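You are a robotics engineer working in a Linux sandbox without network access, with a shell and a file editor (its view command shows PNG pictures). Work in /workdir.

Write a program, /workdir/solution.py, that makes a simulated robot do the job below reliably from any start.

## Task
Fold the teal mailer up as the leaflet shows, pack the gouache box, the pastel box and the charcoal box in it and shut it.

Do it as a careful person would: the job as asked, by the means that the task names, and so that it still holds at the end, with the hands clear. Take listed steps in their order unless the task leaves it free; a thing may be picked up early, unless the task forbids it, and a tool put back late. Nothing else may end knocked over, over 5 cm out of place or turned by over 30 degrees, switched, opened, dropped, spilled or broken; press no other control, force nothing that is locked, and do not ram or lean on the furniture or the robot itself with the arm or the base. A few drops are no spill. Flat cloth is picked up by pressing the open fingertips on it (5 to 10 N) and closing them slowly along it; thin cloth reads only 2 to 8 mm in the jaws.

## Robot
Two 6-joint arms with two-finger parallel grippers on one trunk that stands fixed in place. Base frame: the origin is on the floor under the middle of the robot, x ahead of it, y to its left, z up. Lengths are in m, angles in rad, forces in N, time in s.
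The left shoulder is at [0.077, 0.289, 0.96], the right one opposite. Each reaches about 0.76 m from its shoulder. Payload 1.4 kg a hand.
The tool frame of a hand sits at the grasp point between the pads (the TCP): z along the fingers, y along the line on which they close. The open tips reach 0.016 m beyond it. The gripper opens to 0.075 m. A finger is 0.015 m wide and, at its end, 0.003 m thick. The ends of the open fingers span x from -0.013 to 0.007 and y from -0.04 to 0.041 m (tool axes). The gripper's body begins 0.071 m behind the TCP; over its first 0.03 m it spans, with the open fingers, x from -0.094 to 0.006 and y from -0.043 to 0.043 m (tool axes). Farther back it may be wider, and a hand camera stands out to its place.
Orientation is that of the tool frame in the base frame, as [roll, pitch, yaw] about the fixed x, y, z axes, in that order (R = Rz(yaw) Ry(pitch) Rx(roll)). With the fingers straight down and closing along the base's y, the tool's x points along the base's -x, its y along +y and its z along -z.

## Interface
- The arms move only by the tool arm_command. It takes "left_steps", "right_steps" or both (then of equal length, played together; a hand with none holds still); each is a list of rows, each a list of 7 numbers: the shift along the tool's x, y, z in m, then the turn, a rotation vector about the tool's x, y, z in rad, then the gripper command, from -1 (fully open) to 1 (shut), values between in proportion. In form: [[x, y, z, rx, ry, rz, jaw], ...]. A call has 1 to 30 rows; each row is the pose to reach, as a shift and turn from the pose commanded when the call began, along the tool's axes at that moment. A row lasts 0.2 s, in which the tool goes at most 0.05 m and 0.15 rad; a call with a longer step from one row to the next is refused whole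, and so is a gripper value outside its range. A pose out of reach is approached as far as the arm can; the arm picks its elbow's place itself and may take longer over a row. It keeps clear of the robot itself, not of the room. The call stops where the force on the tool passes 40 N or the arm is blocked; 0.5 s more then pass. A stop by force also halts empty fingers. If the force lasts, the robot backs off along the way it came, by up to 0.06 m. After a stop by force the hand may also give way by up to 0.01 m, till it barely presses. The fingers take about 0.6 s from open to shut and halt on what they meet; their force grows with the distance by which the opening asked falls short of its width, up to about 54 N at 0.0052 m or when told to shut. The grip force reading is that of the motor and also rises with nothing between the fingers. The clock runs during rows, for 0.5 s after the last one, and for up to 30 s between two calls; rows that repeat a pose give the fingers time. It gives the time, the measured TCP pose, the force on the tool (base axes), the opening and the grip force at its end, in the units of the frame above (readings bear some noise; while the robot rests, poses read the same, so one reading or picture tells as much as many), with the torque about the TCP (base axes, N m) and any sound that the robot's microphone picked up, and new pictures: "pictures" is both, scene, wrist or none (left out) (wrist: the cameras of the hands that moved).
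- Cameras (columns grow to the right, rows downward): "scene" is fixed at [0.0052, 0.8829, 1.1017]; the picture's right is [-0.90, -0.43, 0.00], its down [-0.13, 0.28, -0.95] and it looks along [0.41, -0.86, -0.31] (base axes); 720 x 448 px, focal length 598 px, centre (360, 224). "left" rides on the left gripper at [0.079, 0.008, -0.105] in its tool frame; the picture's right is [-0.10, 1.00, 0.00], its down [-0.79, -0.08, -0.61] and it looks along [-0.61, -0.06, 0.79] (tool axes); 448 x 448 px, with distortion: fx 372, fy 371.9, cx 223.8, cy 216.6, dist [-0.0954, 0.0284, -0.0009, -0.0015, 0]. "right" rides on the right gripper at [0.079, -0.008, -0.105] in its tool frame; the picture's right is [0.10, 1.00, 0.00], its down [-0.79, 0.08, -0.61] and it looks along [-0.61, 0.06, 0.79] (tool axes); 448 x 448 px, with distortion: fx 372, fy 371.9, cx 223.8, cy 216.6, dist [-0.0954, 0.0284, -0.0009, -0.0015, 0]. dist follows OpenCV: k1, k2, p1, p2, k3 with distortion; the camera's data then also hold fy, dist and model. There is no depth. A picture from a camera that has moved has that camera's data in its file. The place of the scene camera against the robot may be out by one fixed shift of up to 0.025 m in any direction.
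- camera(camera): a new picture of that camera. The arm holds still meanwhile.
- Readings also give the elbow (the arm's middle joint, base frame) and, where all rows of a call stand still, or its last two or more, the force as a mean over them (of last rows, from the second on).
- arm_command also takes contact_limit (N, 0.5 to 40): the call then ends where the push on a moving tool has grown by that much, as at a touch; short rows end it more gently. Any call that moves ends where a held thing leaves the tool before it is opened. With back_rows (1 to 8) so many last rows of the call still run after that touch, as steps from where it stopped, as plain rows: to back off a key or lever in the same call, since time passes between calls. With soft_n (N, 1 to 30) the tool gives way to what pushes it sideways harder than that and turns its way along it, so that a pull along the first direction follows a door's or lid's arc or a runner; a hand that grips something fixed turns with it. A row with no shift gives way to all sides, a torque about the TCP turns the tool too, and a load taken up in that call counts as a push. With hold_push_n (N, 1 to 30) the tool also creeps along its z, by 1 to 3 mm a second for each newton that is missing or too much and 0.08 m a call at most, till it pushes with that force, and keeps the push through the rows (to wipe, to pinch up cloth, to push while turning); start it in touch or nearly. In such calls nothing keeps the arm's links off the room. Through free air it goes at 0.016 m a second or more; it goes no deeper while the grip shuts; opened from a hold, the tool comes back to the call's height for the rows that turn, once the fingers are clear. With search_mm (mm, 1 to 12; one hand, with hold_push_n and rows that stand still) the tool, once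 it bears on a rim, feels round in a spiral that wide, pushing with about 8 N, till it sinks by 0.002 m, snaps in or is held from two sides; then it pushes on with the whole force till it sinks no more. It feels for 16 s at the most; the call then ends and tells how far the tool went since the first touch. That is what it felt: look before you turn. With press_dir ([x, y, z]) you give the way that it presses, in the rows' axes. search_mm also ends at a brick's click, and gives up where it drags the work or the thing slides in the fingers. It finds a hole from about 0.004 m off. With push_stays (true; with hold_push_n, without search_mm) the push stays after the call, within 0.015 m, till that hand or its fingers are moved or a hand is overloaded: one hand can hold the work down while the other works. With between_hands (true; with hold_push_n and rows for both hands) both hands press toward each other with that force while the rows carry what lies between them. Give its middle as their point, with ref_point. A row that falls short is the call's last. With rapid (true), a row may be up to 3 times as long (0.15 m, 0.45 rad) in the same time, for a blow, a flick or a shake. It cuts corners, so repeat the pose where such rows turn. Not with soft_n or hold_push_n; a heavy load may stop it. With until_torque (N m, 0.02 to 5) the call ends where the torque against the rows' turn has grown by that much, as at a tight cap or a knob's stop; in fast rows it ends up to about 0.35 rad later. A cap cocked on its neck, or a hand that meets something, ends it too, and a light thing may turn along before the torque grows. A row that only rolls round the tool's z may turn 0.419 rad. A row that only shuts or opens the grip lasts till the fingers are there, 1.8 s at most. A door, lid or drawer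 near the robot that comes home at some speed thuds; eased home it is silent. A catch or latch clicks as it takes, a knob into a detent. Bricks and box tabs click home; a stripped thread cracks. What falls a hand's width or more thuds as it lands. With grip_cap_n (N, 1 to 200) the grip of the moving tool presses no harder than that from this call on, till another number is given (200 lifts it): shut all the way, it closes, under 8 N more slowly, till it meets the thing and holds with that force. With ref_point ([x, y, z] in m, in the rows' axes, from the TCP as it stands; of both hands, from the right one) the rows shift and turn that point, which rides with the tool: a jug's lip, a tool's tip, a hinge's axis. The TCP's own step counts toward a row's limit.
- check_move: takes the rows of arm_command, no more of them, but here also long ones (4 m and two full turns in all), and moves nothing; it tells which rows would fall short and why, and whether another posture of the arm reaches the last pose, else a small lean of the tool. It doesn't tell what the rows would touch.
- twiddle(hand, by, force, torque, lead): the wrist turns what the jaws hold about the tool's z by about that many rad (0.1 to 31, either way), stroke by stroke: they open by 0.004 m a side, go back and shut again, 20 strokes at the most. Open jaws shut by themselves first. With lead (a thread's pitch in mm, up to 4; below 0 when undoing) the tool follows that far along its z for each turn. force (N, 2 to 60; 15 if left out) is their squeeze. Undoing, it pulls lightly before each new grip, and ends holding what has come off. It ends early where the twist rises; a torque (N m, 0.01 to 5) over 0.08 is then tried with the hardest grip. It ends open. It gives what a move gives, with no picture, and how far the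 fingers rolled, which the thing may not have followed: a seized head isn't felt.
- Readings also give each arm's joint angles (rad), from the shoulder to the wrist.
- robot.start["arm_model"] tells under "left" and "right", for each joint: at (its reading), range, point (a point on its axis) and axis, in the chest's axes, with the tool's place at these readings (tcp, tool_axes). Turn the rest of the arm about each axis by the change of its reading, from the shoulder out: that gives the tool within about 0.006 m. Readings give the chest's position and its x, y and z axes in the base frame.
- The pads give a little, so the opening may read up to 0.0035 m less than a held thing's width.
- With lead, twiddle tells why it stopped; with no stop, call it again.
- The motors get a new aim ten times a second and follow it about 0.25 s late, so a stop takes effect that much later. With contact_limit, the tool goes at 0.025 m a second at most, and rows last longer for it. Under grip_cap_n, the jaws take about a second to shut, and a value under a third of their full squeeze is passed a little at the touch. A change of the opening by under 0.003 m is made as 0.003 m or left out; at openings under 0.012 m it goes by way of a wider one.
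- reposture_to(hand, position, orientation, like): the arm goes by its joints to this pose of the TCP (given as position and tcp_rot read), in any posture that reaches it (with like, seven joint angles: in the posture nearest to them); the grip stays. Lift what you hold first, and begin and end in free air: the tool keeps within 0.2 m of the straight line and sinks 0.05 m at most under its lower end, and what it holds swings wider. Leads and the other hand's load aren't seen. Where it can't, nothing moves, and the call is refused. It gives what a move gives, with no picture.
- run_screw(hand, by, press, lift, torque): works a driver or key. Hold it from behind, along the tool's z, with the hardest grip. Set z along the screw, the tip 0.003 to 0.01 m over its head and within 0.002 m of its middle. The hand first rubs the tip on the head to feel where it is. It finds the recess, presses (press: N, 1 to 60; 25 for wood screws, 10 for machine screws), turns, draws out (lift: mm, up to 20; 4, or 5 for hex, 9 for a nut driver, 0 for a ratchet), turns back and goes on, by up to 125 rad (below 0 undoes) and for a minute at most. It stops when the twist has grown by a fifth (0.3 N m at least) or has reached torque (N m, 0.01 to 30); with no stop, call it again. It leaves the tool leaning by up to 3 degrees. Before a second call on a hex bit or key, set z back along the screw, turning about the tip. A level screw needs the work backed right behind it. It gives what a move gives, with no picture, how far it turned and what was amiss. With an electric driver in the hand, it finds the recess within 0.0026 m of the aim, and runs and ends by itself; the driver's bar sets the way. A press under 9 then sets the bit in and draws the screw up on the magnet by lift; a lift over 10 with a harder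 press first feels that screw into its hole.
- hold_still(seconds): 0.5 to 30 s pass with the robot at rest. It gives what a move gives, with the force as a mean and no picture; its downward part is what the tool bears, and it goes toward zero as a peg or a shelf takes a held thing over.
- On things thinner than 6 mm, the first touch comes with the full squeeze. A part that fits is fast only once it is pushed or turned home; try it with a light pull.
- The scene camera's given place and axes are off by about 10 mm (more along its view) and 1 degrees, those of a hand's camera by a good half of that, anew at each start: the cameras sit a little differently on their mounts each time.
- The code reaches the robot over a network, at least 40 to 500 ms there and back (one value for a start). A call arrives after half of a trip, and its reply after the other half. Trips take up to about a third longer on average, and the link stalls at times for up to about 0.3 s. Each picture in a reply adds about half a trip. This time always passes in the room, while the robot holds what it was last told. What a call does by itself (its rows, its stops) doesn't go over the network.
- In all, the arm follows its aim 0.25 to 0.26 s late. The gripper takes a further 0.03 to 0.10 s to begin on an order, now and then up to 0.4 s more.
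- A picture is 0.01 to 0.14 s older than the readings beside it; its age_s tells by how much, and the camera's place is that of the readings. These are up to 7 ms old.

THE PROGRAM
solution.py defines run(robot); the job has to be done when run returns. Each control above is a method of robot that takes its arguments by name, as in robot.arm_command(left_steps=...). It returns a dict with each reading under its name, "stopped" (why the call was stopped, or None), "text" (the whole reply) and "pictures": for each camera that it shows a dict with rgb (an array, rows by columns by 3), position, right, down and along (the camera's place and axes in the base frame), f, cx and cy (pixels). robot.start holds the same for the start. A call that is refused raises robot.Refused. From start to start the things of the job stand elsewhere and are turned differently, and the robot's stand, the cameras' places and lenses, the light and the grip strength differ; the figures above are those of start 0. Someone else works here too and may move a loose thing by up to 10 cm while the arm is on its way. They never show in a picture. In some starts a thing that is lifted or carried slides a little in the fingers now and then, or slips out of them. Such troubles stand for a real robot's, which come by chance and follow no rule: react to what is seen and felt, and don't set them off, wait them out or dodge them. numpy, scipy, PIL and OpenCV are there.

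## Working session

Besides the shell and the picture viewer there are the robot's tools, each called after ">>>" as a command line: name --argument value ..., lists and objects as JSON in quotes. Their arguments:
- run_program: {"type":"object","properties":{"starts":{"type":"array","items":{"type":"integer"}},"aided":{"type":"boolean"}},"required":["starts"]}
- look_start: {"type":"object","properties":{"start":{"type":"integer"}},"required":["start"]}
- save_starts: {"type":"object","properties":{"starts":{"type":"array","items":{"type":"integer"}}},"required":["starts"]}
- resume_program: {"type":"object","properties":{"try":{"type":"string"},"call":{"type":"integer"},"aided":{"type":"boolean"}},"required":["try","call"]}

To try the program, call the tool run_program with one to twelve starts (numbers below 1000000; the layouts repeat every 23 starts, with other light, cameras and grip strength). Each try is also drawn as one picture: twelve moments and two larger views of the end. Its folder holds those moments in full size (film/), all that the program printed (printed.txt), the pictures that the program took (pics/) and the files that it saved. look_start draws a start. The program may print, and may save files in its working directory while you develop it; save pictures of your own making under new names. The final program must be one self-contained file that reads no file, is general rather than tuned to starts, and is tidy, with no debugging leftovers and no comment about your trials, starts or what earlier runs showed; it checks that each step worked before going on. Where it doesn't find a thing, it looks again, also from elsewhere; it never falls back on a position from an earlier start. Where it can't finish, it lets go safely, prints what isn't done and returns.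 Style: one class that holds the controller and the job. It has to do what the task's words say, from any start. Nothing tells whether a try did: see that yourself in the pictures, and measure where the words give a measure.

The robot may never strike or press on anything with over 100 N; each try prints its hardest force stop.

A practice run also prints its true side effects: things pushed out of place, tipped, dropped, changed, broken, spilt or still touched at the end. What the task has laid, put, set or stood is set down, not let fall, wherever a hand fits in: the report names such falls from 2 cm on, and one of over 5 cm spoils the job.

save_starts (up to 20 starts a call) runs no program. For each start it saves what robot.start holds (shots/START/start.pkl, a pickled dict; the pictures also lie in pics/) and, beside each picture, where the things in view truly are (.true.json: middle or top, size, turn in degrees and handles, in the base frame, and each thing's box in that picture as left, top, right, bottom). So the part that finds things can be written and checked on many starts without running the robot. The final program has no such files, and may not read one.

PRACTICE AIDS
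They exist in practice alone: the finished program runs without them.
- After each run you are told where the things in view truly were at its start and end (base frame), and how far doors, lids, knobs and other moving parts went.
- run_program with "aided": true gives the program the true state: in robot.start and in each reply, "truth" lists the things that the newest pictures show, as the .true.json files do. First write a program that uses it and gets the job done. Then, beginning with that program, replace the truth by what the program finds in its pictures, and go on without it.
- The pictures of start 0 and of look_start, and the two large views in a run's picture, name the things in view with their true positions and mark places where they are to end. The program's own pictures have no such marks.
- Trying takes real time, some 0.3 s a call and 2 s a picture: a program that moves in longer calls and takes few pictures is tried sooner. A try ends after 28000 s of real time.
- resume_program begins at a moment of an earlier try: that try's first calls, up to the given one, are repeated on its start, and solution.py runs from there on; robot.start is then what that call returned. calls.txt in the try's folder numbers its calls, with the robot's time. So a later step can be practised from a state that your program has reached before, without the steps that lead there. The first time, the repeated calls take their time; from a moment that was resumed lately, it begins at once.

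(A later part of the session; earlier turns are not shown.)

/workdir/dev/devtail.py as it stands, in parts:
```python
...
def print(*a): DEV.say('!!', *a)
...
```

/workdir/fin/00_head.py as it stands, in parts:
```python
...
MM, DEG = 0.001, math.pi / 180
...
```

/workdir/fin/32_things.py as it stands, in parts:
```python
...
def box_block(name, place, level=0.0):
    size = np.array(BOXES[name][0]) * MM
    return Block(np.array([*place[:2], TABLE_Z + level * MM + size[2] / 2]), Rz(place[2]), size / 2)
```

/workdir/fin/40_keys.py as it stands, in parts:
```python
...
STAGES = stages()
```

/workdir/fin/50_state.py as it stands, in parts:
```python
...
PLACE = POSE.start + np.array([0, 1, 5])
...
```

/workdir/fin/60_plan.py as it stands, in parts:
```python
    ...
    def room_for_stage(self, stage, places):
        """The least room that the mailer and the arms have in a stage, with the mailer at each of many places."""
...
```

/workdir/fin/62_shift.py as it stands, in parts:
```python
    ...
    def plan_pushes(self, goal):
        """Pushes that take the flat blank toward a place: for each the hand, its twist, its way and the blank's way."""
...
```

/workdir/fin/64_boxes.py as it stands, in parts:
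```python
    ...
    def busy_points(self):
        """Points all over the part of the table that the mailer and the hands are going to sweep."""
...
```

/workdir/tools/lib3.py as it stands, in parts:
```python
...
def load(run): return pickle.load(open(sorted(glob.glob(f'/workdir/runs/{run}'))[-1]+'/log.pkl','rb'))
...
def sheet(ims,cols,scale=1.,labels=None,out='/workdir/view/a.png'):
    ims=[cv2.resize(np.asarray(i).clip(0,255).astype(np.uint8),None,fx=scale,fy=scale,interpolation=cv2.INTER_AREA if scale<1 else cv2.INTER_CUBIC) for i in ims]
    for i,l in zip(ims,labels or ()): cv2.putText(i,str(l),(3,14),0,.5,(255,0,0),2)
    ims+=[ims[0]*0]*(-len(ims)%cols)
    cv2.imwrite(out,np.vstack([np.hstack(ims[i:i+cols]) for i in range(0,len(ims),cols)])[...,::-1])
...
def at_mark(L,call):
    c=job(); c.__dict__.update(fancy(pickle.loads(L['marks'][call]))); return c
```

```bash
cd /workdir && cat fin/64_boxes.py fin/58_look.py
```

```text
    # ------------------------------------------------------------ handling the boxes

    @staticmethod
    def mailer_points(angles, places):
        """Points all over the mailer, at each of some places."""
        grid = np.stack(np.meshgrid(np.arange(-0.24, 0.25, 0.02), np.arange(-0.13, 0.31, 0.02), [CARD / 2]), -1).reshape(-1, 3)
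        points = [grid[panel_gap(name, grid) < 0] @ R.T + t for name, (R, t) in panel_frames(angles).items()]
        origins, axes = placed(places)
        return (origins[:, None] + np.vstack([rim(angles), *points]) @ transposed(axes)).reshape(-1, 3)

    def busy_points(self):
        """Points all over the part of the table that the mailer and the hands are going to sweep."""
        walls, pushes = self.places["walls"], self.plan_pushes(self.places["walls"])
        points = [self.mailer_points({}, np.vstack([self.x[PLACE], walls, *(push[3] for push in pushes)])),
                  self.mailer_points(WALLS_UP, self.plan_carry("left", HOLDS["front wall"][0], WALLS_UP, walls, self.places["right ears"]))]
        points += [self.mailer_points(stage.shape, self.places[name][None]) for name, stage in STAGES.items()]
        points += [push[2] + (dx, dy, 0) for push in pushes for dx in (-0.015, 0.015) for dy in (-0.015, 0.015)]
        for name, stage in STAGES.items():
            for hand, keys in (pair for move in stage.moves for pair in move.items()):
                for k in keys:
                    balls = body_balls(hand, joints_at(hand, moved(k, *placed(self.places[name])))[0], k.width)
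                    low = balls[:, 2] - BODY_RADII < TABLE_Z + 0.08
                    points += [balls[low] + BODY_RADII[low, None] * (Rz(a)[:, 0] - UP) * 0.8 for a in range(6)]
        return np.vstack(points)

    def is_inside(self, name):
        """Whether a box lies between the mailer's walls."""
        (origin, axes), (middle, box_axes) = self.mailer(), placed(self.boxes[name])
        outline = (middle + box_outline(name) @ box_axes.T - origin) @ axes
        return self.angle("left outer") > 45 and (np.abs(outline[:, :2]) < (0.097, 0.064)).all()

    def level_of(self, name):
        """How high a box lies, in mm: on another box, in the mailer, on the flat blank or on the table."""
        if name in self.beneath:
            return self.level_of(self.beneath[name]) + BOXES[self.beneath[name]][0][2]
        if self.is_inside(name):
            return self.fill()
        origin, axes = self.mailer()
        gap = min(panel_gap(panel, (placed(self.boxes[name])[0] - origin) @ axes) for panel in PANELS)
        return CARD / MM * (gap < 0.01 and self.angle("front") < 45)

    def fill(self):
        return CARD / MM + sum(BOXES[name][0][2] for name in self.packed)

    def block_of(self, name):
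        return box_block(name, self.boxes[name], self.level_of(name))

    def room_for_grasp(self, name, k, over_others=False):
        """The least room that the right arm has at keys on a box, beside the mailer and the other boxes too."""
        balls, room = self.room_for_arm("right", k)
        room = np.minimum(room, self.room_for_arm("right", shifted(k, 0, 0, HOVER))[1])
        room = np.minimum(room, (balls[..., 52:, 2] - BODY_RADII[52:]).min(-1) - TABLE_Z)
        origin, axes = self.mailer()
        for panel, (R, t) in panel_frames(self.x[ANGLES]).items():
            if self.angle("front") > 45:
                room = np.minimum(room, (panel_gap(panel, ((balls - origin) @ axes - t) @ R) - BODY_RADII).min(-1))
        for other in self.boxes:
            if other != name and not (over_others and np.linalg.norm((self.block_of(other).centre - k.tip)[..., :2], axis=-1).max() < 0.04):
                room = np.minimum(room, (block_gap(self.block_of(other), balls) - BODY_RADII).min(-1) + 0.004)
        return room

    def plan_grasps(self, name, upright):
        """The best way to take a box for each lean of the hand: its merit, the grasp, and the hand's turn from the box."""
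        (length, width, _), ways = BOXES[name][0], []
        for lean in (15, 5, 25) if upright else (15, 0, 27, 37, 47):
            options = []
            for roll, along in [(0, 0)] if upright else [(r, a * length) for r in (0, -12, 12) for a in (0, -0.25, 0.25)]:
                for grasp in (Grasp(lean, roll, along, 75), Grasp(lean, roll, along, width + 16)):
                    awkward = abs(lean - 15) / 10 + abs(roll) / 4 + abs(along) / 12 + (grasp.opening < 75) * 3
                    for flip in (0, math.pi):
                        k = box_key(self.boxes[name] + flip * UP, self.level_of(name), grasp)
                        room = self.room_for_grasp(name, k, name in self.beneath) / MM
                        if room > 5:
                            options.append((min(room, 18) - awkward, grasp, flip))
            ways += sorted(options)[-1:]
        return ways

    def free_places(self, name):
        """Where a box could lie: sets of places, each with its level and the box beneath it or None."""
        grid, others = table_grid(0.015).reshape(-1, 3), [other for other in self.boxes if other != name]
        distance, bearing = from_base("right", grid)
        near = (self.on_table(grid) > 0.03) & (self.room_for(grid[:, None]) > 0.03) & (distance < 0.68)
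        places = np.vstack([np.c_[grid[near, :2], (bearing[near] + twist) * DEG] for twist in range(-90, 91, 22)])
        origins, axes = placed(places)
        outlines = origins[:, None] + box_outline(name) @ transposed(axes)
        room = np.minimum(self.on_table(outlines).min(1), self.room_for(outlines))
        room = np.minimum(room, leeway(name, places, swept(self.mailer_points(self.x[ANGLES], self.x[None, PLACE]))) - 0.012)
        for other in others:
            room = np.minimum(room, block_gap(self.block_of(other), outlines + 0.008 * UP).min(1) - 0.012)
        return [(places[room > 0.007], 0, None)] + [
            (self.boxes[other] + np.outer((0, math.pi), UP), self.level_of(other) + BOXES[other][0][2], other)
            for other in others if other not in self.beneath.values()]

    def plan_parking(self, name, ways, busy, need):
        """How best to put a box out of the way: grasp, turn, key, place and the box beneath; `need` values a handy place."""
        options, measure = [], np.mean if self.handled.count(name) > 3 and need < 20 else np.min
        for places, level, other in self.free_places(name):
            clear = leeway(name, places, busy, level, measure)
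            if other:
                clear = np.minimum(clear, leeway(other, self.boxes[other][None], busy, self.level_of(other), measure))
            places, clear = places[clear > LEEWAY], clear[clear > LEEWAY]
            if len(places):
                handy = self.room_for_grasp(name, box_key(places, level, Grasp(22, 0, 0, BOXES[name][0][1] + 16)), other) > 0.008
                score = (np.minimum(clear, 0.025) + 0.15 * clear - 0.005 * place_distance(places, self.boxes[name])) / MM
                score += 25 * (leeway("charcoal", places, busy, 34) > LEEWAY)  # where the others can go on top
                for merit, grasp, flip in ways:
                    room = self.room_for_grasp(name, box_key(places, level, grasp), other) / MM
                    scores = np.where(room > 7, score + np.minimum(room, 18) + need * handy + merit / 2 - 12 * bool(other), -99)
                    place = places[scores.argmax()]
                    options.append((scores.max(), grasp, flip, box_key(place, level, grasp, True), place, other))
        best = max(options, key=lambda option: option[0], default=(-99,))
        if best[0] <= -99:
            raise RuntimeError(f"there is no place for the {name} box")
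        return best[1:]

    def sight_box(self, name, view, reach):
        """Looks for a box in a picture, near where it is thought to be."""
        score, place = self.see_box(view, name, self.boxes[name][:2], reach, self.level_of(name) * MM)
        if score > BOX_LIKENESS:
            self.boxes[name] = place
        return score > BOX_LIKENESS

    def locate_box(self, name):
        """Looks at a box from close by; if it is not there, round about; and then all over the table."""
        self.park("left")
        for reach, distances in ((0.04, (0.17, 0.25)), (0.12, (0.24, 0.32)), (0.15, (0.3, 0.42)), (0.15, (0.3, 0.42))):
            options = self.viewpoints("right", self.block_of(name).centre, 20, distances) if name in self.boxes else []
            if options:
                self.travel("right", min(options, key=lambda k: (k.R @ SIGHT)[2] + self.random.uniform(0, reach * 2)))
                if self.sight_box(name, self.snap("right"), reach):
                    return
        self.boxes.pop(name, None)
        self.beneath.pop(name, None)
        self.note_boxes(self.survey(("right",)))
        if name not in self.boxes:
            raise RuntimeError(f"the {name} box is not to be seen")

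    def note_boxes(self, views):
        """Finds the boxes whose places are not known."""
        sightings = self.find_boxes(views, [name for name in BOXES if name not in self.boxes and name not in self.packed])
        for score, name, place in sorted(((s, name, p) for name in sightings for s, p in sightings[name]), key=lambda s: -s[0]):
            apart = all(np.linalg.norm((place - other)[:2]) > 0.03 for other in self.boxes.values())
            if score > BOX_LIKENESS and name not in self.boxes and apart:
                self.boxes[name] = place

    def draw_near(self, name):
        """Draws a box that cannot be grasped toward the arm with a fingertip, by one end, so that it turns too."""
        (origin, axes), (length, width, _) = placed(self.boxes[name]), BOXES[name][0]
        radial, options = Rz(from_base("right", origin)[1] * DEG)[:, 0], []
        spots = [(a * length, s * width / 2, (0, s, 0)) for a in (-0.3, 0, 0.3) for s in (-1, 1)]
        for along, across, normal in spots + [(s * length / 2, 0, (s, 0, 0)) for s in (-1, 1)]:
            arm, outward = axes @ (along, across, 0) * MM, axes @ normal
            tips = origin + arm + np.outer((0.022, -0.04), outward) + (self.level_of(name) + 5) * MM * UP
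            aligning = np.cross(arm, -outward)[2] * np.cross(axes[:, 0], radial)[2] * (axes[:, 0] @ radial)
            for twist in (0, -70, 70):
                room = self.room_for_grasp(name, pusher("right", twist, tips)).min()
                options.append((outward @ radial + 40 * aligning + 10 * min(room, 0.02) - 9 * (room < 0.003), twist, tips))
        score, twist, tips = max(options, key=lambda option: option[0])
        if score < -5:
            raise RuntimeError(f"the {name} box is out of reach")
        start, end = (pusher("right", twist, tip) for tip in tips)
        self.travel("right", shifted(start, 0, 0, 45))
        self.move("right", start, speed=0.06, exact=True)
        self.move("right", end, speed=0.04)
        self.move("right", shifted(end, 0, 0, 45))
        self.boxes[name] = self.boxes[name] + (tips[1] - tips[0]) / 2

    def has_box(self, name):
        return abs(self.width("right") / MM - BOXES[name][0][1]) < 5

    def pick_up(self, name, grasp, flip):
        """Checks from above that a box still lies there, and closes the fingers on it; gives the key of that."""
        before, level = self.boxes[name], self.level_of(name)
        above = shifted(box_key(before + flip * UP, level, grasp), 0, 0, HOVER)
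        back = shifted(above, *(25 * above.R[:, 0] + 15 * UP))
        self.travel("right", back if self.room_for_arm("right", back)[1] > 0.008 else above)
        if self.sight_box(name, self.snap("right"), 0.11) and np.linalg.norm((before - self.boxes[name])[:2]) > 0.02:
            raise RuntimeError(f"the {name} box has been moved")
        if abs(wrap(2 * (self.boxes[name] - before)[2])) > 0.4:
            raise RuntimeError(f"the {name} box has been turned")
        flip += math.pi * (abs(wrap((self.boxes[name] - before)[2])) > 2)
        k = box_key(self.boxes[name] + flip * UP, level, grasp)
        self.move("right", shifted(k, 0, 0, 22), exact=True)
        self.move("right", k, speed=0.05)
        self.move("right", k._replace(grip=True), hold=9, grip_cap_n=25)
        if not self.has_box(name):
            raise RuntimeError(f"the {name} box is not in the fingers")
        return k._replace(grip=True)

    def set_down(self, name, k, hover):
        """Lowers a held box to a key, and lets go when it rests at the right height."""
        self.move("right", shifted(k, 0, 0, 10), speed=0.08, exact=True)
        self.move("right", pressing(shifted(k, 0, 0, -1), 3), speed=0.03, hold=1)
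        if not self.has_box(name) or self.where("right").tip[2] > k.tip[2] + 0.012:
            self.move("right", shifted(k, 0, 0, hover))
            raise RuntimeError(f"the {name} box does not come to rest")
        wide = opened(k, BOXES[name][0][1] + 10)
        self.move("right", wide, hold=2, grip_cap_n=200)
        self.move("right", shifted(wide, 0, 0, hover))

    def move_box(self, name, grasp, flip, goal, hover):
        """Takes a box and sets it down at a key; if that fails, it goes back to where it was."""
        k = self.pick_up(name, grasp, flip)
        load = (self.block_of(name).centre + 0.8 * box_outline(name) @ Rz(self.boxes[name][2]).T - k.tip) @ k.R + TIP
        load, place, beneath = np.c_[load, np.full(len(load), 0.012)], self.boxes.pop(name), self.beneath.pop(name, None)
        try:
            self.move("right", shifted(k, 0, 0, HOVER), speed=0.08)
            self.travel("right", shifted(goal, 0, 0, hover), load)
            if hover > HOVER:
                self.glance("right")
            self.set_down(name, goal, hover)
        except RuntimeError:
            if self.has_box(name):
                self.travel("right", shifted(k, 0, 0, HOVER), load)
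                self.set_down(name, k, HOVER)
                self.beneath.update({name: beneath} if beneath else {})
            self.boxes[name] = np.r_[self.where("right").tip[:2], place[2]]
            raise

    def put_aside(self, name, busy, need):
        ways = self.plan_grasps(name, False)
        if not ways:
            return self.draw_near(name)
        grasp, flip, goal, place, other = self.plan_parking(name, ways, busy, need)
        self.move_box(name, grasp, flip, goal, HOVER)
        self.boxes[name] = place
        if other:
            self.beneath[name] = other

    def leeway_of(self, name, busy):
        return leeway(name, self.boxes[name][None], busy, self.level_of(name))[0]

    def in_the_way(self, busy):
        """The boxes that lie where the work is to be done, the farthest from the right arm first."""
        names = [name for name in self.boxes if name not in self.beneath.values() and self.handled.count(name) < 4
                 and self.leeway_of(name, busy) < LEEWAY * (0.5 if name in self.handled else 2)]
        return sorted(names, key=lambda name: (self.handled.count(name), -from_base("right", self.boxes[name])[0]))

    def clear_box(self, name, busy):
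        self.handled.append(name)
        self.locate_box(name)
        if name in self.in_the_way(busy):
            self.put_aside(name, busy, 8)
            self.locate_box(name)

    def pack(self, name):
        """Puts a box into the mailer, or else does what has to be done before that."""
        busy, due = swept(self.mailer_points(self.x[ANGLES], self.x[None, PLACE])), name
        while name in self.beneath.values():
            name = next(upper for upper, lower in self.beneath.items() if lower == name)
        self.locate_box(name)
        if name == due and self.is_inside(name):
            del self.boxes[name]
        else:
            ways = self.plan_grasps(name, True) if name == due else []
            if not ways:
                return self.put_aside(name, busy, 40)
            _, grasp, flip = max(ways)
            goal, = self.at("right", in_tray(self.fill() + 5, grasp.opening, grasp.lean))
            self.move_box(name, grasp, flip, goal, 100 - self.fill())
        self.packed.append(name)

    def viewpoints(self, hand, target, count, distances=(0.24, 0.42)):
        """Keys, with the fingers open, from which a hand's camera has a point well in its picture."""
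        R = hand_axes(*self.random.uniform((-180, -25, -55), (180, 55, 55), (8000, 3)).T)
        sight = R @ SIGHT
        eye = target - sight * self.random.uniform(*distances, (len(R), 1))
        keys = key((eye + R @ (TIP - EYE)) / MM, R, 75)
        q, room = joints_at(hand, keys)
        fit = np.flatnonzero((room > 0.2) & (sight[:, 2] < -0.3) & (eye[:, 0] > 0.2))[:6 * count]
        fit = fit[self.clearance(hand, q[fit], OPENING) > 0.03][:count]
        return [keys._replace(tip=keys.tip[n], R=R[n]) for n in fit]

    def gain_from(self, view, known):
        """By how much a picture would lessen the doubt about where the mailer's edges are, in square metres."""
        P, gain = block_diag(known.P, np.diag(SHOT_SPREAD ** 2)), 0.0
        spread = np.sqrt(known.P.diagonal()) * (np.arange(N_STATE) >= ANGLES.start)
        for x in (known.x - 0.7 * spread, known.x + 0.7 * spread):
            px, _, H, _ = self.expected_edges(view, x)
            if len(px):
                H = H[(np.abs(px - view.size / 2) < view.size / 2 - 25).all(1) & ~self.behind_arms(view, px)]
                after = np.linalg.solve(np.eye(len(P)) + P @ H.T @ H / 8 ** 2, P)
                gain += (P - after).diagonal()[POSE.start:N_STATE] @ LEVERS ** 2 / 2
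        return gain

    def go_to_see(self, hand, known, worth):
        """Takes a hand to where its camera tells most about the mailer, if that is worth the way."""
        origin, axes = self.mailer(known.x)
        middles = np.array([corners.mean(0) for corners in np.split(panel_corners(known.x[ANGLES]), CORNER_ENDS)])
        doubts = known.P.diagonal()[ANGLES] + 1e-6
        doubtful = middles[1 + self.random.choice(len(doubts), 5, p=doubts / doubts.sum())]
        camera = SimpleNamespace(**{**vars(self.last_view[hand]), "opening": OPENING, "other_arm": self.arm_balls(OTHER[hand])})
        whole, options = known.P.diagonal()[POSE.start:] @ LEVERS ** 2, []
        for target in (middles.mean(0), *(0.75 * doubtful + 0.25 * middles.mean(0))):
            for k in self.viewpoints(hand, origin + axes @ target, 8):
                gain = self.gain_from(view_from(camera, *self.order(hand, k)[:2]), known)
                way = np.abs(joints_at(hand, k)[0] - joints_at(hand, self.aim[hand])[0]).max()
                if gain > worth:
                    options.append(((whole - gain) * (1 + 0.05 * way), k))
        for _, k in sorted(options, key=lambda option: option[0])[:4]:
            try:
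                self.travel(hand, k)
                return True
            except NoWay:
                continue
        return False

    def evidence(self, views, found):
        """The share of the expected edges that a fit has found, and the share of the teal that its outline covers."""
        inside, teal = np.sum([np.hstack(self.outline_scores(view, found.x[None])) for view in views], 0)
        return len(found.matched) / max(len(found.expected), 60), inside / max(teal, 200)

    def look(self, hand, least=2):
        """Finds the mailer's place and creases anew with a free hand; where they don't fit, it searches more widely."""
        for attempt in range(3):
            self.expect(self.fixed, 2)
            views, known = [], self
            while len(views) < 5 and self.go_to_see(hand, known, 0 if len(views) < least + attempt else (6 * MM) ** 2):
                views.append(self.snap(hand))
                known = self.make_out(views)
            edges, cover = self.evidence(views, known) if views else (0, 0)
            if edges > 0.2 and edges + cover > 1 - 0.1 * attempt:
                self.x, self.P = known.x, known.P
                return
            self.doubt(0.05, 15, 4 + 8 * attempt)
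        raise RuntimeError("the mailer is not to be made out")

    def glance(self, hand):
        """Checks, from where a hand hovers, that nobody has moved the mailer."""
        views = [self.snap(hand)]
        found = self.fit(views, self.x, (15, 9, 5, 3))
        edges, cover = self.evidence(views, found)
        if len(found.expected) > 25 and edges < 0.15 and cover < 0.7:
            self.doubt(0.04, 10)
            raise RuntimeError("the mailer has been moved")
```

```bash
cd /workdir && cat fin/56_survey.py; cut -c1-150 runs/072_start21/log.txt | head -50; echo; cut -c1-150 runs/072_start10/log.txt | head -48
```

```text
    def survey(self, hands):
        """Pictures of the whole table from high above it."""
        views = []
        for hand in hands:
            self.park(OTHER[hand])
            for x, y, z, heading, lean in SURVEY[hand]:
                k = key((x, y, z), hand_axes(heading, lean), 75)
                if self.clearance(hand, joints_at(hand, k)[0], k.width) > 0:
                    self.travel(hand, k)
                    views.append(self.snap(hand))
        return views

    def calibration_poses(self, hand, count):
        """Varied poses from which a hand sees the blank."""
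        centre, random, keys = self.mailer()[0], np.random.default_rng(1), []
        for _ in range(20000):
            tip = centre + random.uniform((-0.16, -0.17, 0.04), (0.08, 0.17, 0.17))
            R = hand_axes(*random.uniform((-97, -23, -35), (97, 35, 35)))
            eye, sight = tip + R @ (0.073, 0, -0.12), R @ (-0.61, 0, 0.79)
            if sight[2] > -0.55 or eye[0] < 0.24 or eye[2] < 0.88 or tip[0] < 0.25:
                continue
            k = key(tip / MM, R, 75)
            q, room = joints_at(hand, k)
            aimed = np.linalg.norm(eye + sight * (centre[2] - eye[2]) / sight[2] - centre) < 0.1
            if aimed and room > 0.2 and self.clearance(hand, q, k.width) > 0.015:
                keys.append((q[5], k))
            if len(keys) == count:
                break
        return [k for _, k in sorted(keys, key=lambda pair: pair[0])]

    def learn_from(self, view):
        found = self.fit([view], self.search([view]), (60, 40, 25, 15, 9, 5, 3, 3))
        if len(found.matched) > 25:
            self.x, self.P = found.x, found.P

    def calibrate(self, count):
        """Learns both arms' errors from close pictures of the flat blank."""
        views = []
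        for hand in HANDS[::-1]:
            self.park(OTHER[hand])
            for k in self.calibration_poses(hand, count):
                self.travel(hand, k)
                views.append(self.snap(hand))
                self.learn_from(views[-1])
        return views

    def get_bearings(self):
        """Finds the blank, the room and the boxes, and learns how the hands lie off their readings."""
        for hand in HANDS:
            self.move(hand, opened(shifted(self.aim[hand], 0, 0, max(0, 990 - self.aim[hand].tip[2] / MM)), 75))
        views = self.survey(HANDS)
        place, score = self.find_blank(views)
        if score < 0.3:
            raise RuntimeError("the mailer is not to be seen")
        self.assume(PLACE, place, (0.02, 0.02, 0.08))
        for hand in HANDS:
            self.see_fingertips([view for view in views if view.hand == hand])
        for view in views:
            self.mask_arms(view)
        cover = np.array([self.outline_scores(view, self.x[None])[0][0] for view in views])
        for n in np.argsort(-cover)[:(cover > 100).sum()]:
            self.learn_from(views[n])
        self.map_room(views, 0.015)
        close = self.calibrate(9)
        self.map_room(views + close, 0)
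        self.P -= self.P[:, PLACE] @ np.linalg.solve(self.P[np.ix_(PLACE, PLACE)] + 1e-8 * np.eye(3), self.P[PLACE])
        self.note_boxes(views + close)
        self.places = {name: self.best_place(*list(STAGES)[n:n + (3 if 0 < n < 8 else 1)]) for n, name in enumerate(STAGES)}

  survey 
boxes {'gouache': array([-2.,  1.]), 'charcoal': array([-2.,  1.]), 'pastel': array([-1.,  2.])}
#73
   gouache #32 s0.93 err -3,2,0
  move_box gouache 45
   gouache #33 s0.76 err -3,0,-1
   gouache #34 s0.90 err -6,-2,-0
#92
   charcoal #35 s0.78 err -2,-0,1
!! clearing: there is no place for the charcoal box
   look 0 r2 m0.72 c0.97 @320,176,-33 err -2,-0,-0
#105
   pastel #38 s0.85 err -5,-1,-0
!! clearing: there is no place for the pastel box
   look 1 r2 m0.71 c0.99 @320,175,-33 err -1,-1,-0
#117
   charcoal #41 s0.76 err -2,1,-0
!! clearing: there is no place for the charcoal box
   look 2 r2 m0.75 c0.95 @320,176,-33 err -1,0,-0
#128
   pastel #44 s0.86 err -3,0,1
!! clearing: there is no place for the pastel box
   look 3 r2 m0.61 c0.94 @320,176,-33 err -1,-0,-0
#140
   charcoal #47 s0.77 err -4,-1,-0
!! clearing: there is no place for the charcoal box
   look 4 r2 m0.72 c0.98 @320,175,-33 err -1,-1,-0
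#152
   pastel #50 s0.79 err -3,-0,-0
!! clearing: there is no place for the pastel box
   look 5 r2 m0.67 c0.94 @320,175,-33 err -2,-1,-0
#162
   charcoal #53 s0.80 err -3,2,1
#164
   pastel #54 s0.84 err -5,1,1
#166
  push left 70
   JUMP charcoal box 172 [ 15. -33.   0.]
   look 6 l1 m0.56 c0.93 @308,45,-21 err -3,-0,0
#176
  push left 0
   look 7 l1 m0.68 c0.97 @310,51,-20 err 0,0,-0
#184
  push left 0
   JUMP charcoal box 188 [25. 21.  0.]
   look 8 l1 m0.76 c0.97 @316,57,-17 err -1,-0,-0
#192
  push left 0
   JUMP pastel box 197 [ 29. -72.   0.]
   JUMP charcoal box 197 [ 46. -62.   0.]

  survey 
boxes {'pastel': array([-0., -1.]), 'gouache': array([-1., -0.]), 'charcoal': array([-2.,  1.])}
#72
   gouache #32 s0.90 err -3,-0,-0
  draw_near gouache
   gouache #33 s0.89 err 0,-2,1
#86
   charcoal #34 s0.71 err -2,1,-1
  move_box charcoal 0 45
   charcoal #35 s0.68 err -3,1,-1
   charcoal #36 s0.77 err 1,-2,-1
#102
   pastel #37 s0.84 err 0,0,0
  move_box pastel 45
   pastel #38 s0.73 err -2,3,2
   pastel #39 s0.80 err 1,-1,-0
#122
   gouache #40 s0.91 err -1,-0,-1
  draw_near gouache
   gouache #41 s0.87 err 0,-2,-1
#133
   gouache #42 s0.90 err -0,-0,-1
  draw_near gouache
   gouache #43 s0.90 err 0,0,-1
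#144
   gouache #44 s0.89 err -1,0,-1
#146
  push left 0
   look 0 l1 m0.57 c0.94 @315,53,-20 err -1,-1,-0
#155
  push left 0
   look 1 l1 m0.75 c0.96 @321,72,-9 err -0,-0,0
#163
  push left 0
   look 2 l1 m0.72 c0.99 @318,75,-8 err -1,0,-0
#171
  push left 0
   look 3 l1 m0.66 c0.97 @318,79,-7 err 0,1,-0
#179
  push left 70
   look 4 l1 m0.56 c0.98 @337,21,-7 err -1,1,-0
#187
  push left 0
   look 5 l1 m0.59 c0.99 @333,40,-4 err -0,0,-0
#195
  push left 0
   look 6 l1 m0.67 c0.96 @332,40,-4 err -1,-0,-1
#203
```

```bash
cd /workdir && cat tools/lib3.py tools/top2.py tools/pl2.py; ls runs/072_start21 runs/072_start21/film | head -30
```

```text
import os; os.environ['OMP_NUM_THREADS']='1'; os.environ['OPENBLAS_NUM_THREADS']='1'
import glob, sys, pickle, json, time
for f in sorted(glob.glob('/workdir/fin/[0-8]*.py')): pass
exec(compile(''.join(open(f).read() for f in sorted(glob.glob('/workdir/fin/[0-8]*.py'))),'fin','exec'))
np.set_printoptions(precision=3, suppress=True, linewidth=190)
def load(run): return pickle.load(open(sorted(glob.glob(f'/workdir/runs/{run}'))[-1]+'/log.pkl','rb'))
def job(x=None,P=None):
    s=pickle.load(open('/workdir/shots/0/start.pkl','rb')); c=MailerJob(SimpleNamespace(start=s))
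    if x is not None: c.x,c.P=x.copy(),P.astype(float)
    return c
def view(c,d):
    v=make_view(d['hand'],d['picture'],d['p'],d['R'],d['opening'],d['other']); c.mask_arms(v); return v
def sheet(ims,cols,scale=1.,labels=None,out='/workdir/view/a.png'):
    ims=[cv2.resize(np.asarray(i).clip(0,255).astype(np.uint8),None,fx=scale,fy=scale,interpolation=cv2.INTER_AREA if scale<1 else cv2.INTER_CUBIC) for i in ims]
    for i,l in zip(ims,labels or ()): cv2.putText(i,str(l),(3,14),0,.5,(255,0,0),2)
    ims+=[ims[0]*0]*(-len(ims)%cols)
    cv2.imwrite(out,np.vstack([np.hstack(ims[i:i+cols]) for i in range(0,len(ims),cols)])[...,::-1])
def gauge(L,c):
    """maps true points into the estimate's frame"""
    t=L['views'][0]['truth']['teal mailer']; o,A=c.mailer(); B=Rz(t['yaw']*DEG); o0=np.array([*t['centre'][:2],.74])
    return lambda p:o+A@B.T@(np.array(p)-o0), c.x[PLACE][2]-t['yaw']*DEG
def roomjob(n):
    d=pickle.load(open(f'/workdir/view/room{n}.pkl','rb')); c=job(d['x'],d['P']); c.room={k:Block(*b) for k,b in d['room']}; c.table=Block(*d['table']); c.found={k:np.array(v) for k,v in d['boxes'].items()}
    for h in HANDS: c.reply[h+'_position'],c.reply[h+'_tcp_rot']=[.25,.3*SIDE[h],1.],[math.pi,0,math.pi]; c.settle(h)
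    return c
LAY=(0,1,5,9,10,11,15,16,17,18,19,21)
def view(c,d):
    pic=dict(d['picture'])
    if np.ndim(pic['rgb'])<3: pic['rgb']=cv2.imdecode(pic['rgb'],1)
    v=make_view(d['hand'],pic,d['p'],d['R'],d['opening'],d['other']); c.mask_arms(v); return v
def fancy(v):
    if isinstance(v, tuple) and v and isinstance(v[0], str) and v[0][0] == '@': return globals()[v[0][1:]](*v[1:])
    if isinstance(v, dict): return {k: fancy(x) for k, x in v.items()}
    if isinstance(v, list): return [fancy(x) for x in v]
    return v
def at_mark(L,call):
    c=job(); c.__dict__.update(fancy(pickle.loads(L['marks'][call]))); return c
import sys; sys.path.insert(0,'tools'); from lib3 import *
def top(c,places=(),extra=None):
    im=np.full((330,480,3),255,np.uint8); px=lambda p:np.round(np.c_[(0.65-np.array(p)[:,1])*400,(0.9-np.array(p)[:,0])*400]).astype(np.int32)
    def blk(b,col):
        pts=b.centre+np.array([(i,j,k) for i in(-1,1) for j in(-1,1) for k in(-1,1)])*b.half@b.axes.T; cv2.polylines(im,[cv2.convexHull(px(pts))],True,col,1)
    if extra is not None:
        for p in px(extra): cv2.circle(im,tuple(map(int,p)),1,(255,220,220),-1)
    for n,b in c.room.items(): blk(b,(150,150,150))
    blk(c.table,(0,0,255)); blk(PLATFORM,(0,0,0))
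    for b in c.boxes.values(): blk(b,(255,100,0))
    for p,col in zip(places,((0,150,150),(0,200,0),(200,0,200))):
        o,A=placed(p)
        for pn in PANELS.values(): cv2.polylines(im,[px(o+np.insert(pn[3],2,0,1)@A.T)],True,col,1)
    return im
if __name__=='__main__':
    ims=[]
    for n in map(int,sys.argv[1:]):
        c=roomjob(n); c.boxes={k:box_block(k,p) for k,p in c.found.items()}; ims.append(top(c,[c.x[PLACE],c.best_place('walls')]))
    sheet(ims,3,labels=sys.argv[1:])
import sys; sys.path.insert(0,'tools'); from top2 import *
ims=[]
for n in map(int,sys.argv[1:]) if sys.argv[1:] else LAY:
    c=roomjob(n); t0=time.time(); c.boxes=dict(c.found); s=''
    c.places={name: c.best_place(*list(STAGES)[n:n + (3 if 0 < n < 8 else 1)]) for n, name in enumerate(STAGES)}
    B=c.busy_points(); busy=swept(B)
    def put(name,busy,need):
        W=c.plan_grasps(name,False)
        if not W: c.boxes[name]=c.boxes[name]+np.array((-.03,-.01,.3)); return f' {name[:3]} DRAW'
        try: p=c.plan_parking(name,W,busy,need)
        except RuntimeError: return f' {name[:3]} NOPLACE'
        g,flip,k,place,o=p; c.boxes[name]=place; c.beneath.pop(name,None)
        if o: c.beneath[name]=o
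        return f' {name[:3]} {g.lean}>{c.leeway_of(name,busy)*1000:.0f}{(o or "")[:3]} d{from_base("right",place)[0]:.2f}'
    for _ in range(9):
        w=c.in_the_way(busy)
        if not w: break
        c.handled.append(w[0]); s+=put(w[0],busy,8)
    keep=dict(c.boxes); c.boxes={k:box_block(k,p) for k,p in c.boxes.items()}; ims.append(top(c,[c.x[PLACE]],B[B[:,2]<.775][::3])); c.boxes=keep
    c.x[PLACE]=c.places['packing']; c.expect(TRAY,1); busy=swept(c.mailer_points(c.x[ANGLES],c.x[None,PLACE])); s+=' |'
    for due in BOXES:
        for _ in range(5):
            name=due
            while name in c.beneath.values(): name=next(u for u,l in c.beneath.items() if l==name)
            if name==due and c.plan_grasps(name,True): del c.boxes[name]; c.beneath.pop(name,None); s+=' P'; break
            s+=put(name,busy,40)
    print(n,s,f'{time.time()-t0:.0f}s')
sheet(ims,4,.7,labels=sys.argv[1:] or LAY)
runs/072_start21:
calls.txt
film
film.png
log.pkl
log.txt
pics
printed.txt
solution.py

runs/072_start21/film:
00_0s.png
01_50s.png
02_110s.png
03_200s.png
04_283s.png
05_400s.png
06_572s.png
07_646s.png
08_751s.png
09_887s.png
10_1070s.png
11_1188s.png
```

```bash
cd /workdir && cat > tools/tp.py <<'EOF'
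import sys; sys.path.insert(0,'tools'); from top2 import *
ims=[]
for a in sys.argv[1:]:
    run,mark=a.split(':'); L=load(run); c=at_mark(L,int(mark)); t0=time.time()
    B=c.busy_points(); pushes=c.plan_pushes(c.places['walls'])
    print(a,'place',c.x[PLACE]/(MM,MM,DEG),'walls',c.places['walls']/(MM,MM,DEG),'room',c.room_for_stage(STAGES['walls'],np.array([c.x[PLACE],c.places['walls']])),'ears',c.places['right ears']/(MM,MM,DEG),[(p[0],p[1],(p[3][-1]/(MM,MM,DEG)).round()) for p in pushes],round(time.time()-t0))
    keep=dict(c.boxes); c.boxes={k:box_block(k,p) for k,p in c.boxes.items()}; im=top(c,[c.x[PLACE],c.places['walls']],B[B[:,2]<.775][::2]); ims.append(im)
sheet(ims,2,1.6,labels=sys.argv[1:])
EOF
python3 tools/tp.py 072_start21:92 072_start10:146
```

```text
072_start21:92 place [321.266 176.089 -33.232] walls [375.897 -49.53    4.817] room [-0.127  0.004] ears [414.16   42.508 -85.864] [('left', 70, array([328.,  54., -14.])), ('left', 70, array([367., -48.,   3.]))] 5
072_start10:146 place [308.138 125.439 -22.641] walls [402.77  -26.596   5.327] room [-0.087  0.014] ears [423.896  66.971 -89.432] [('left', 0, array([327.,  37., -21.])), ('left', 0, array([353.,  56.,  -5.])), ('left', 70, array([394., -19.,   8.]))] 9
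```

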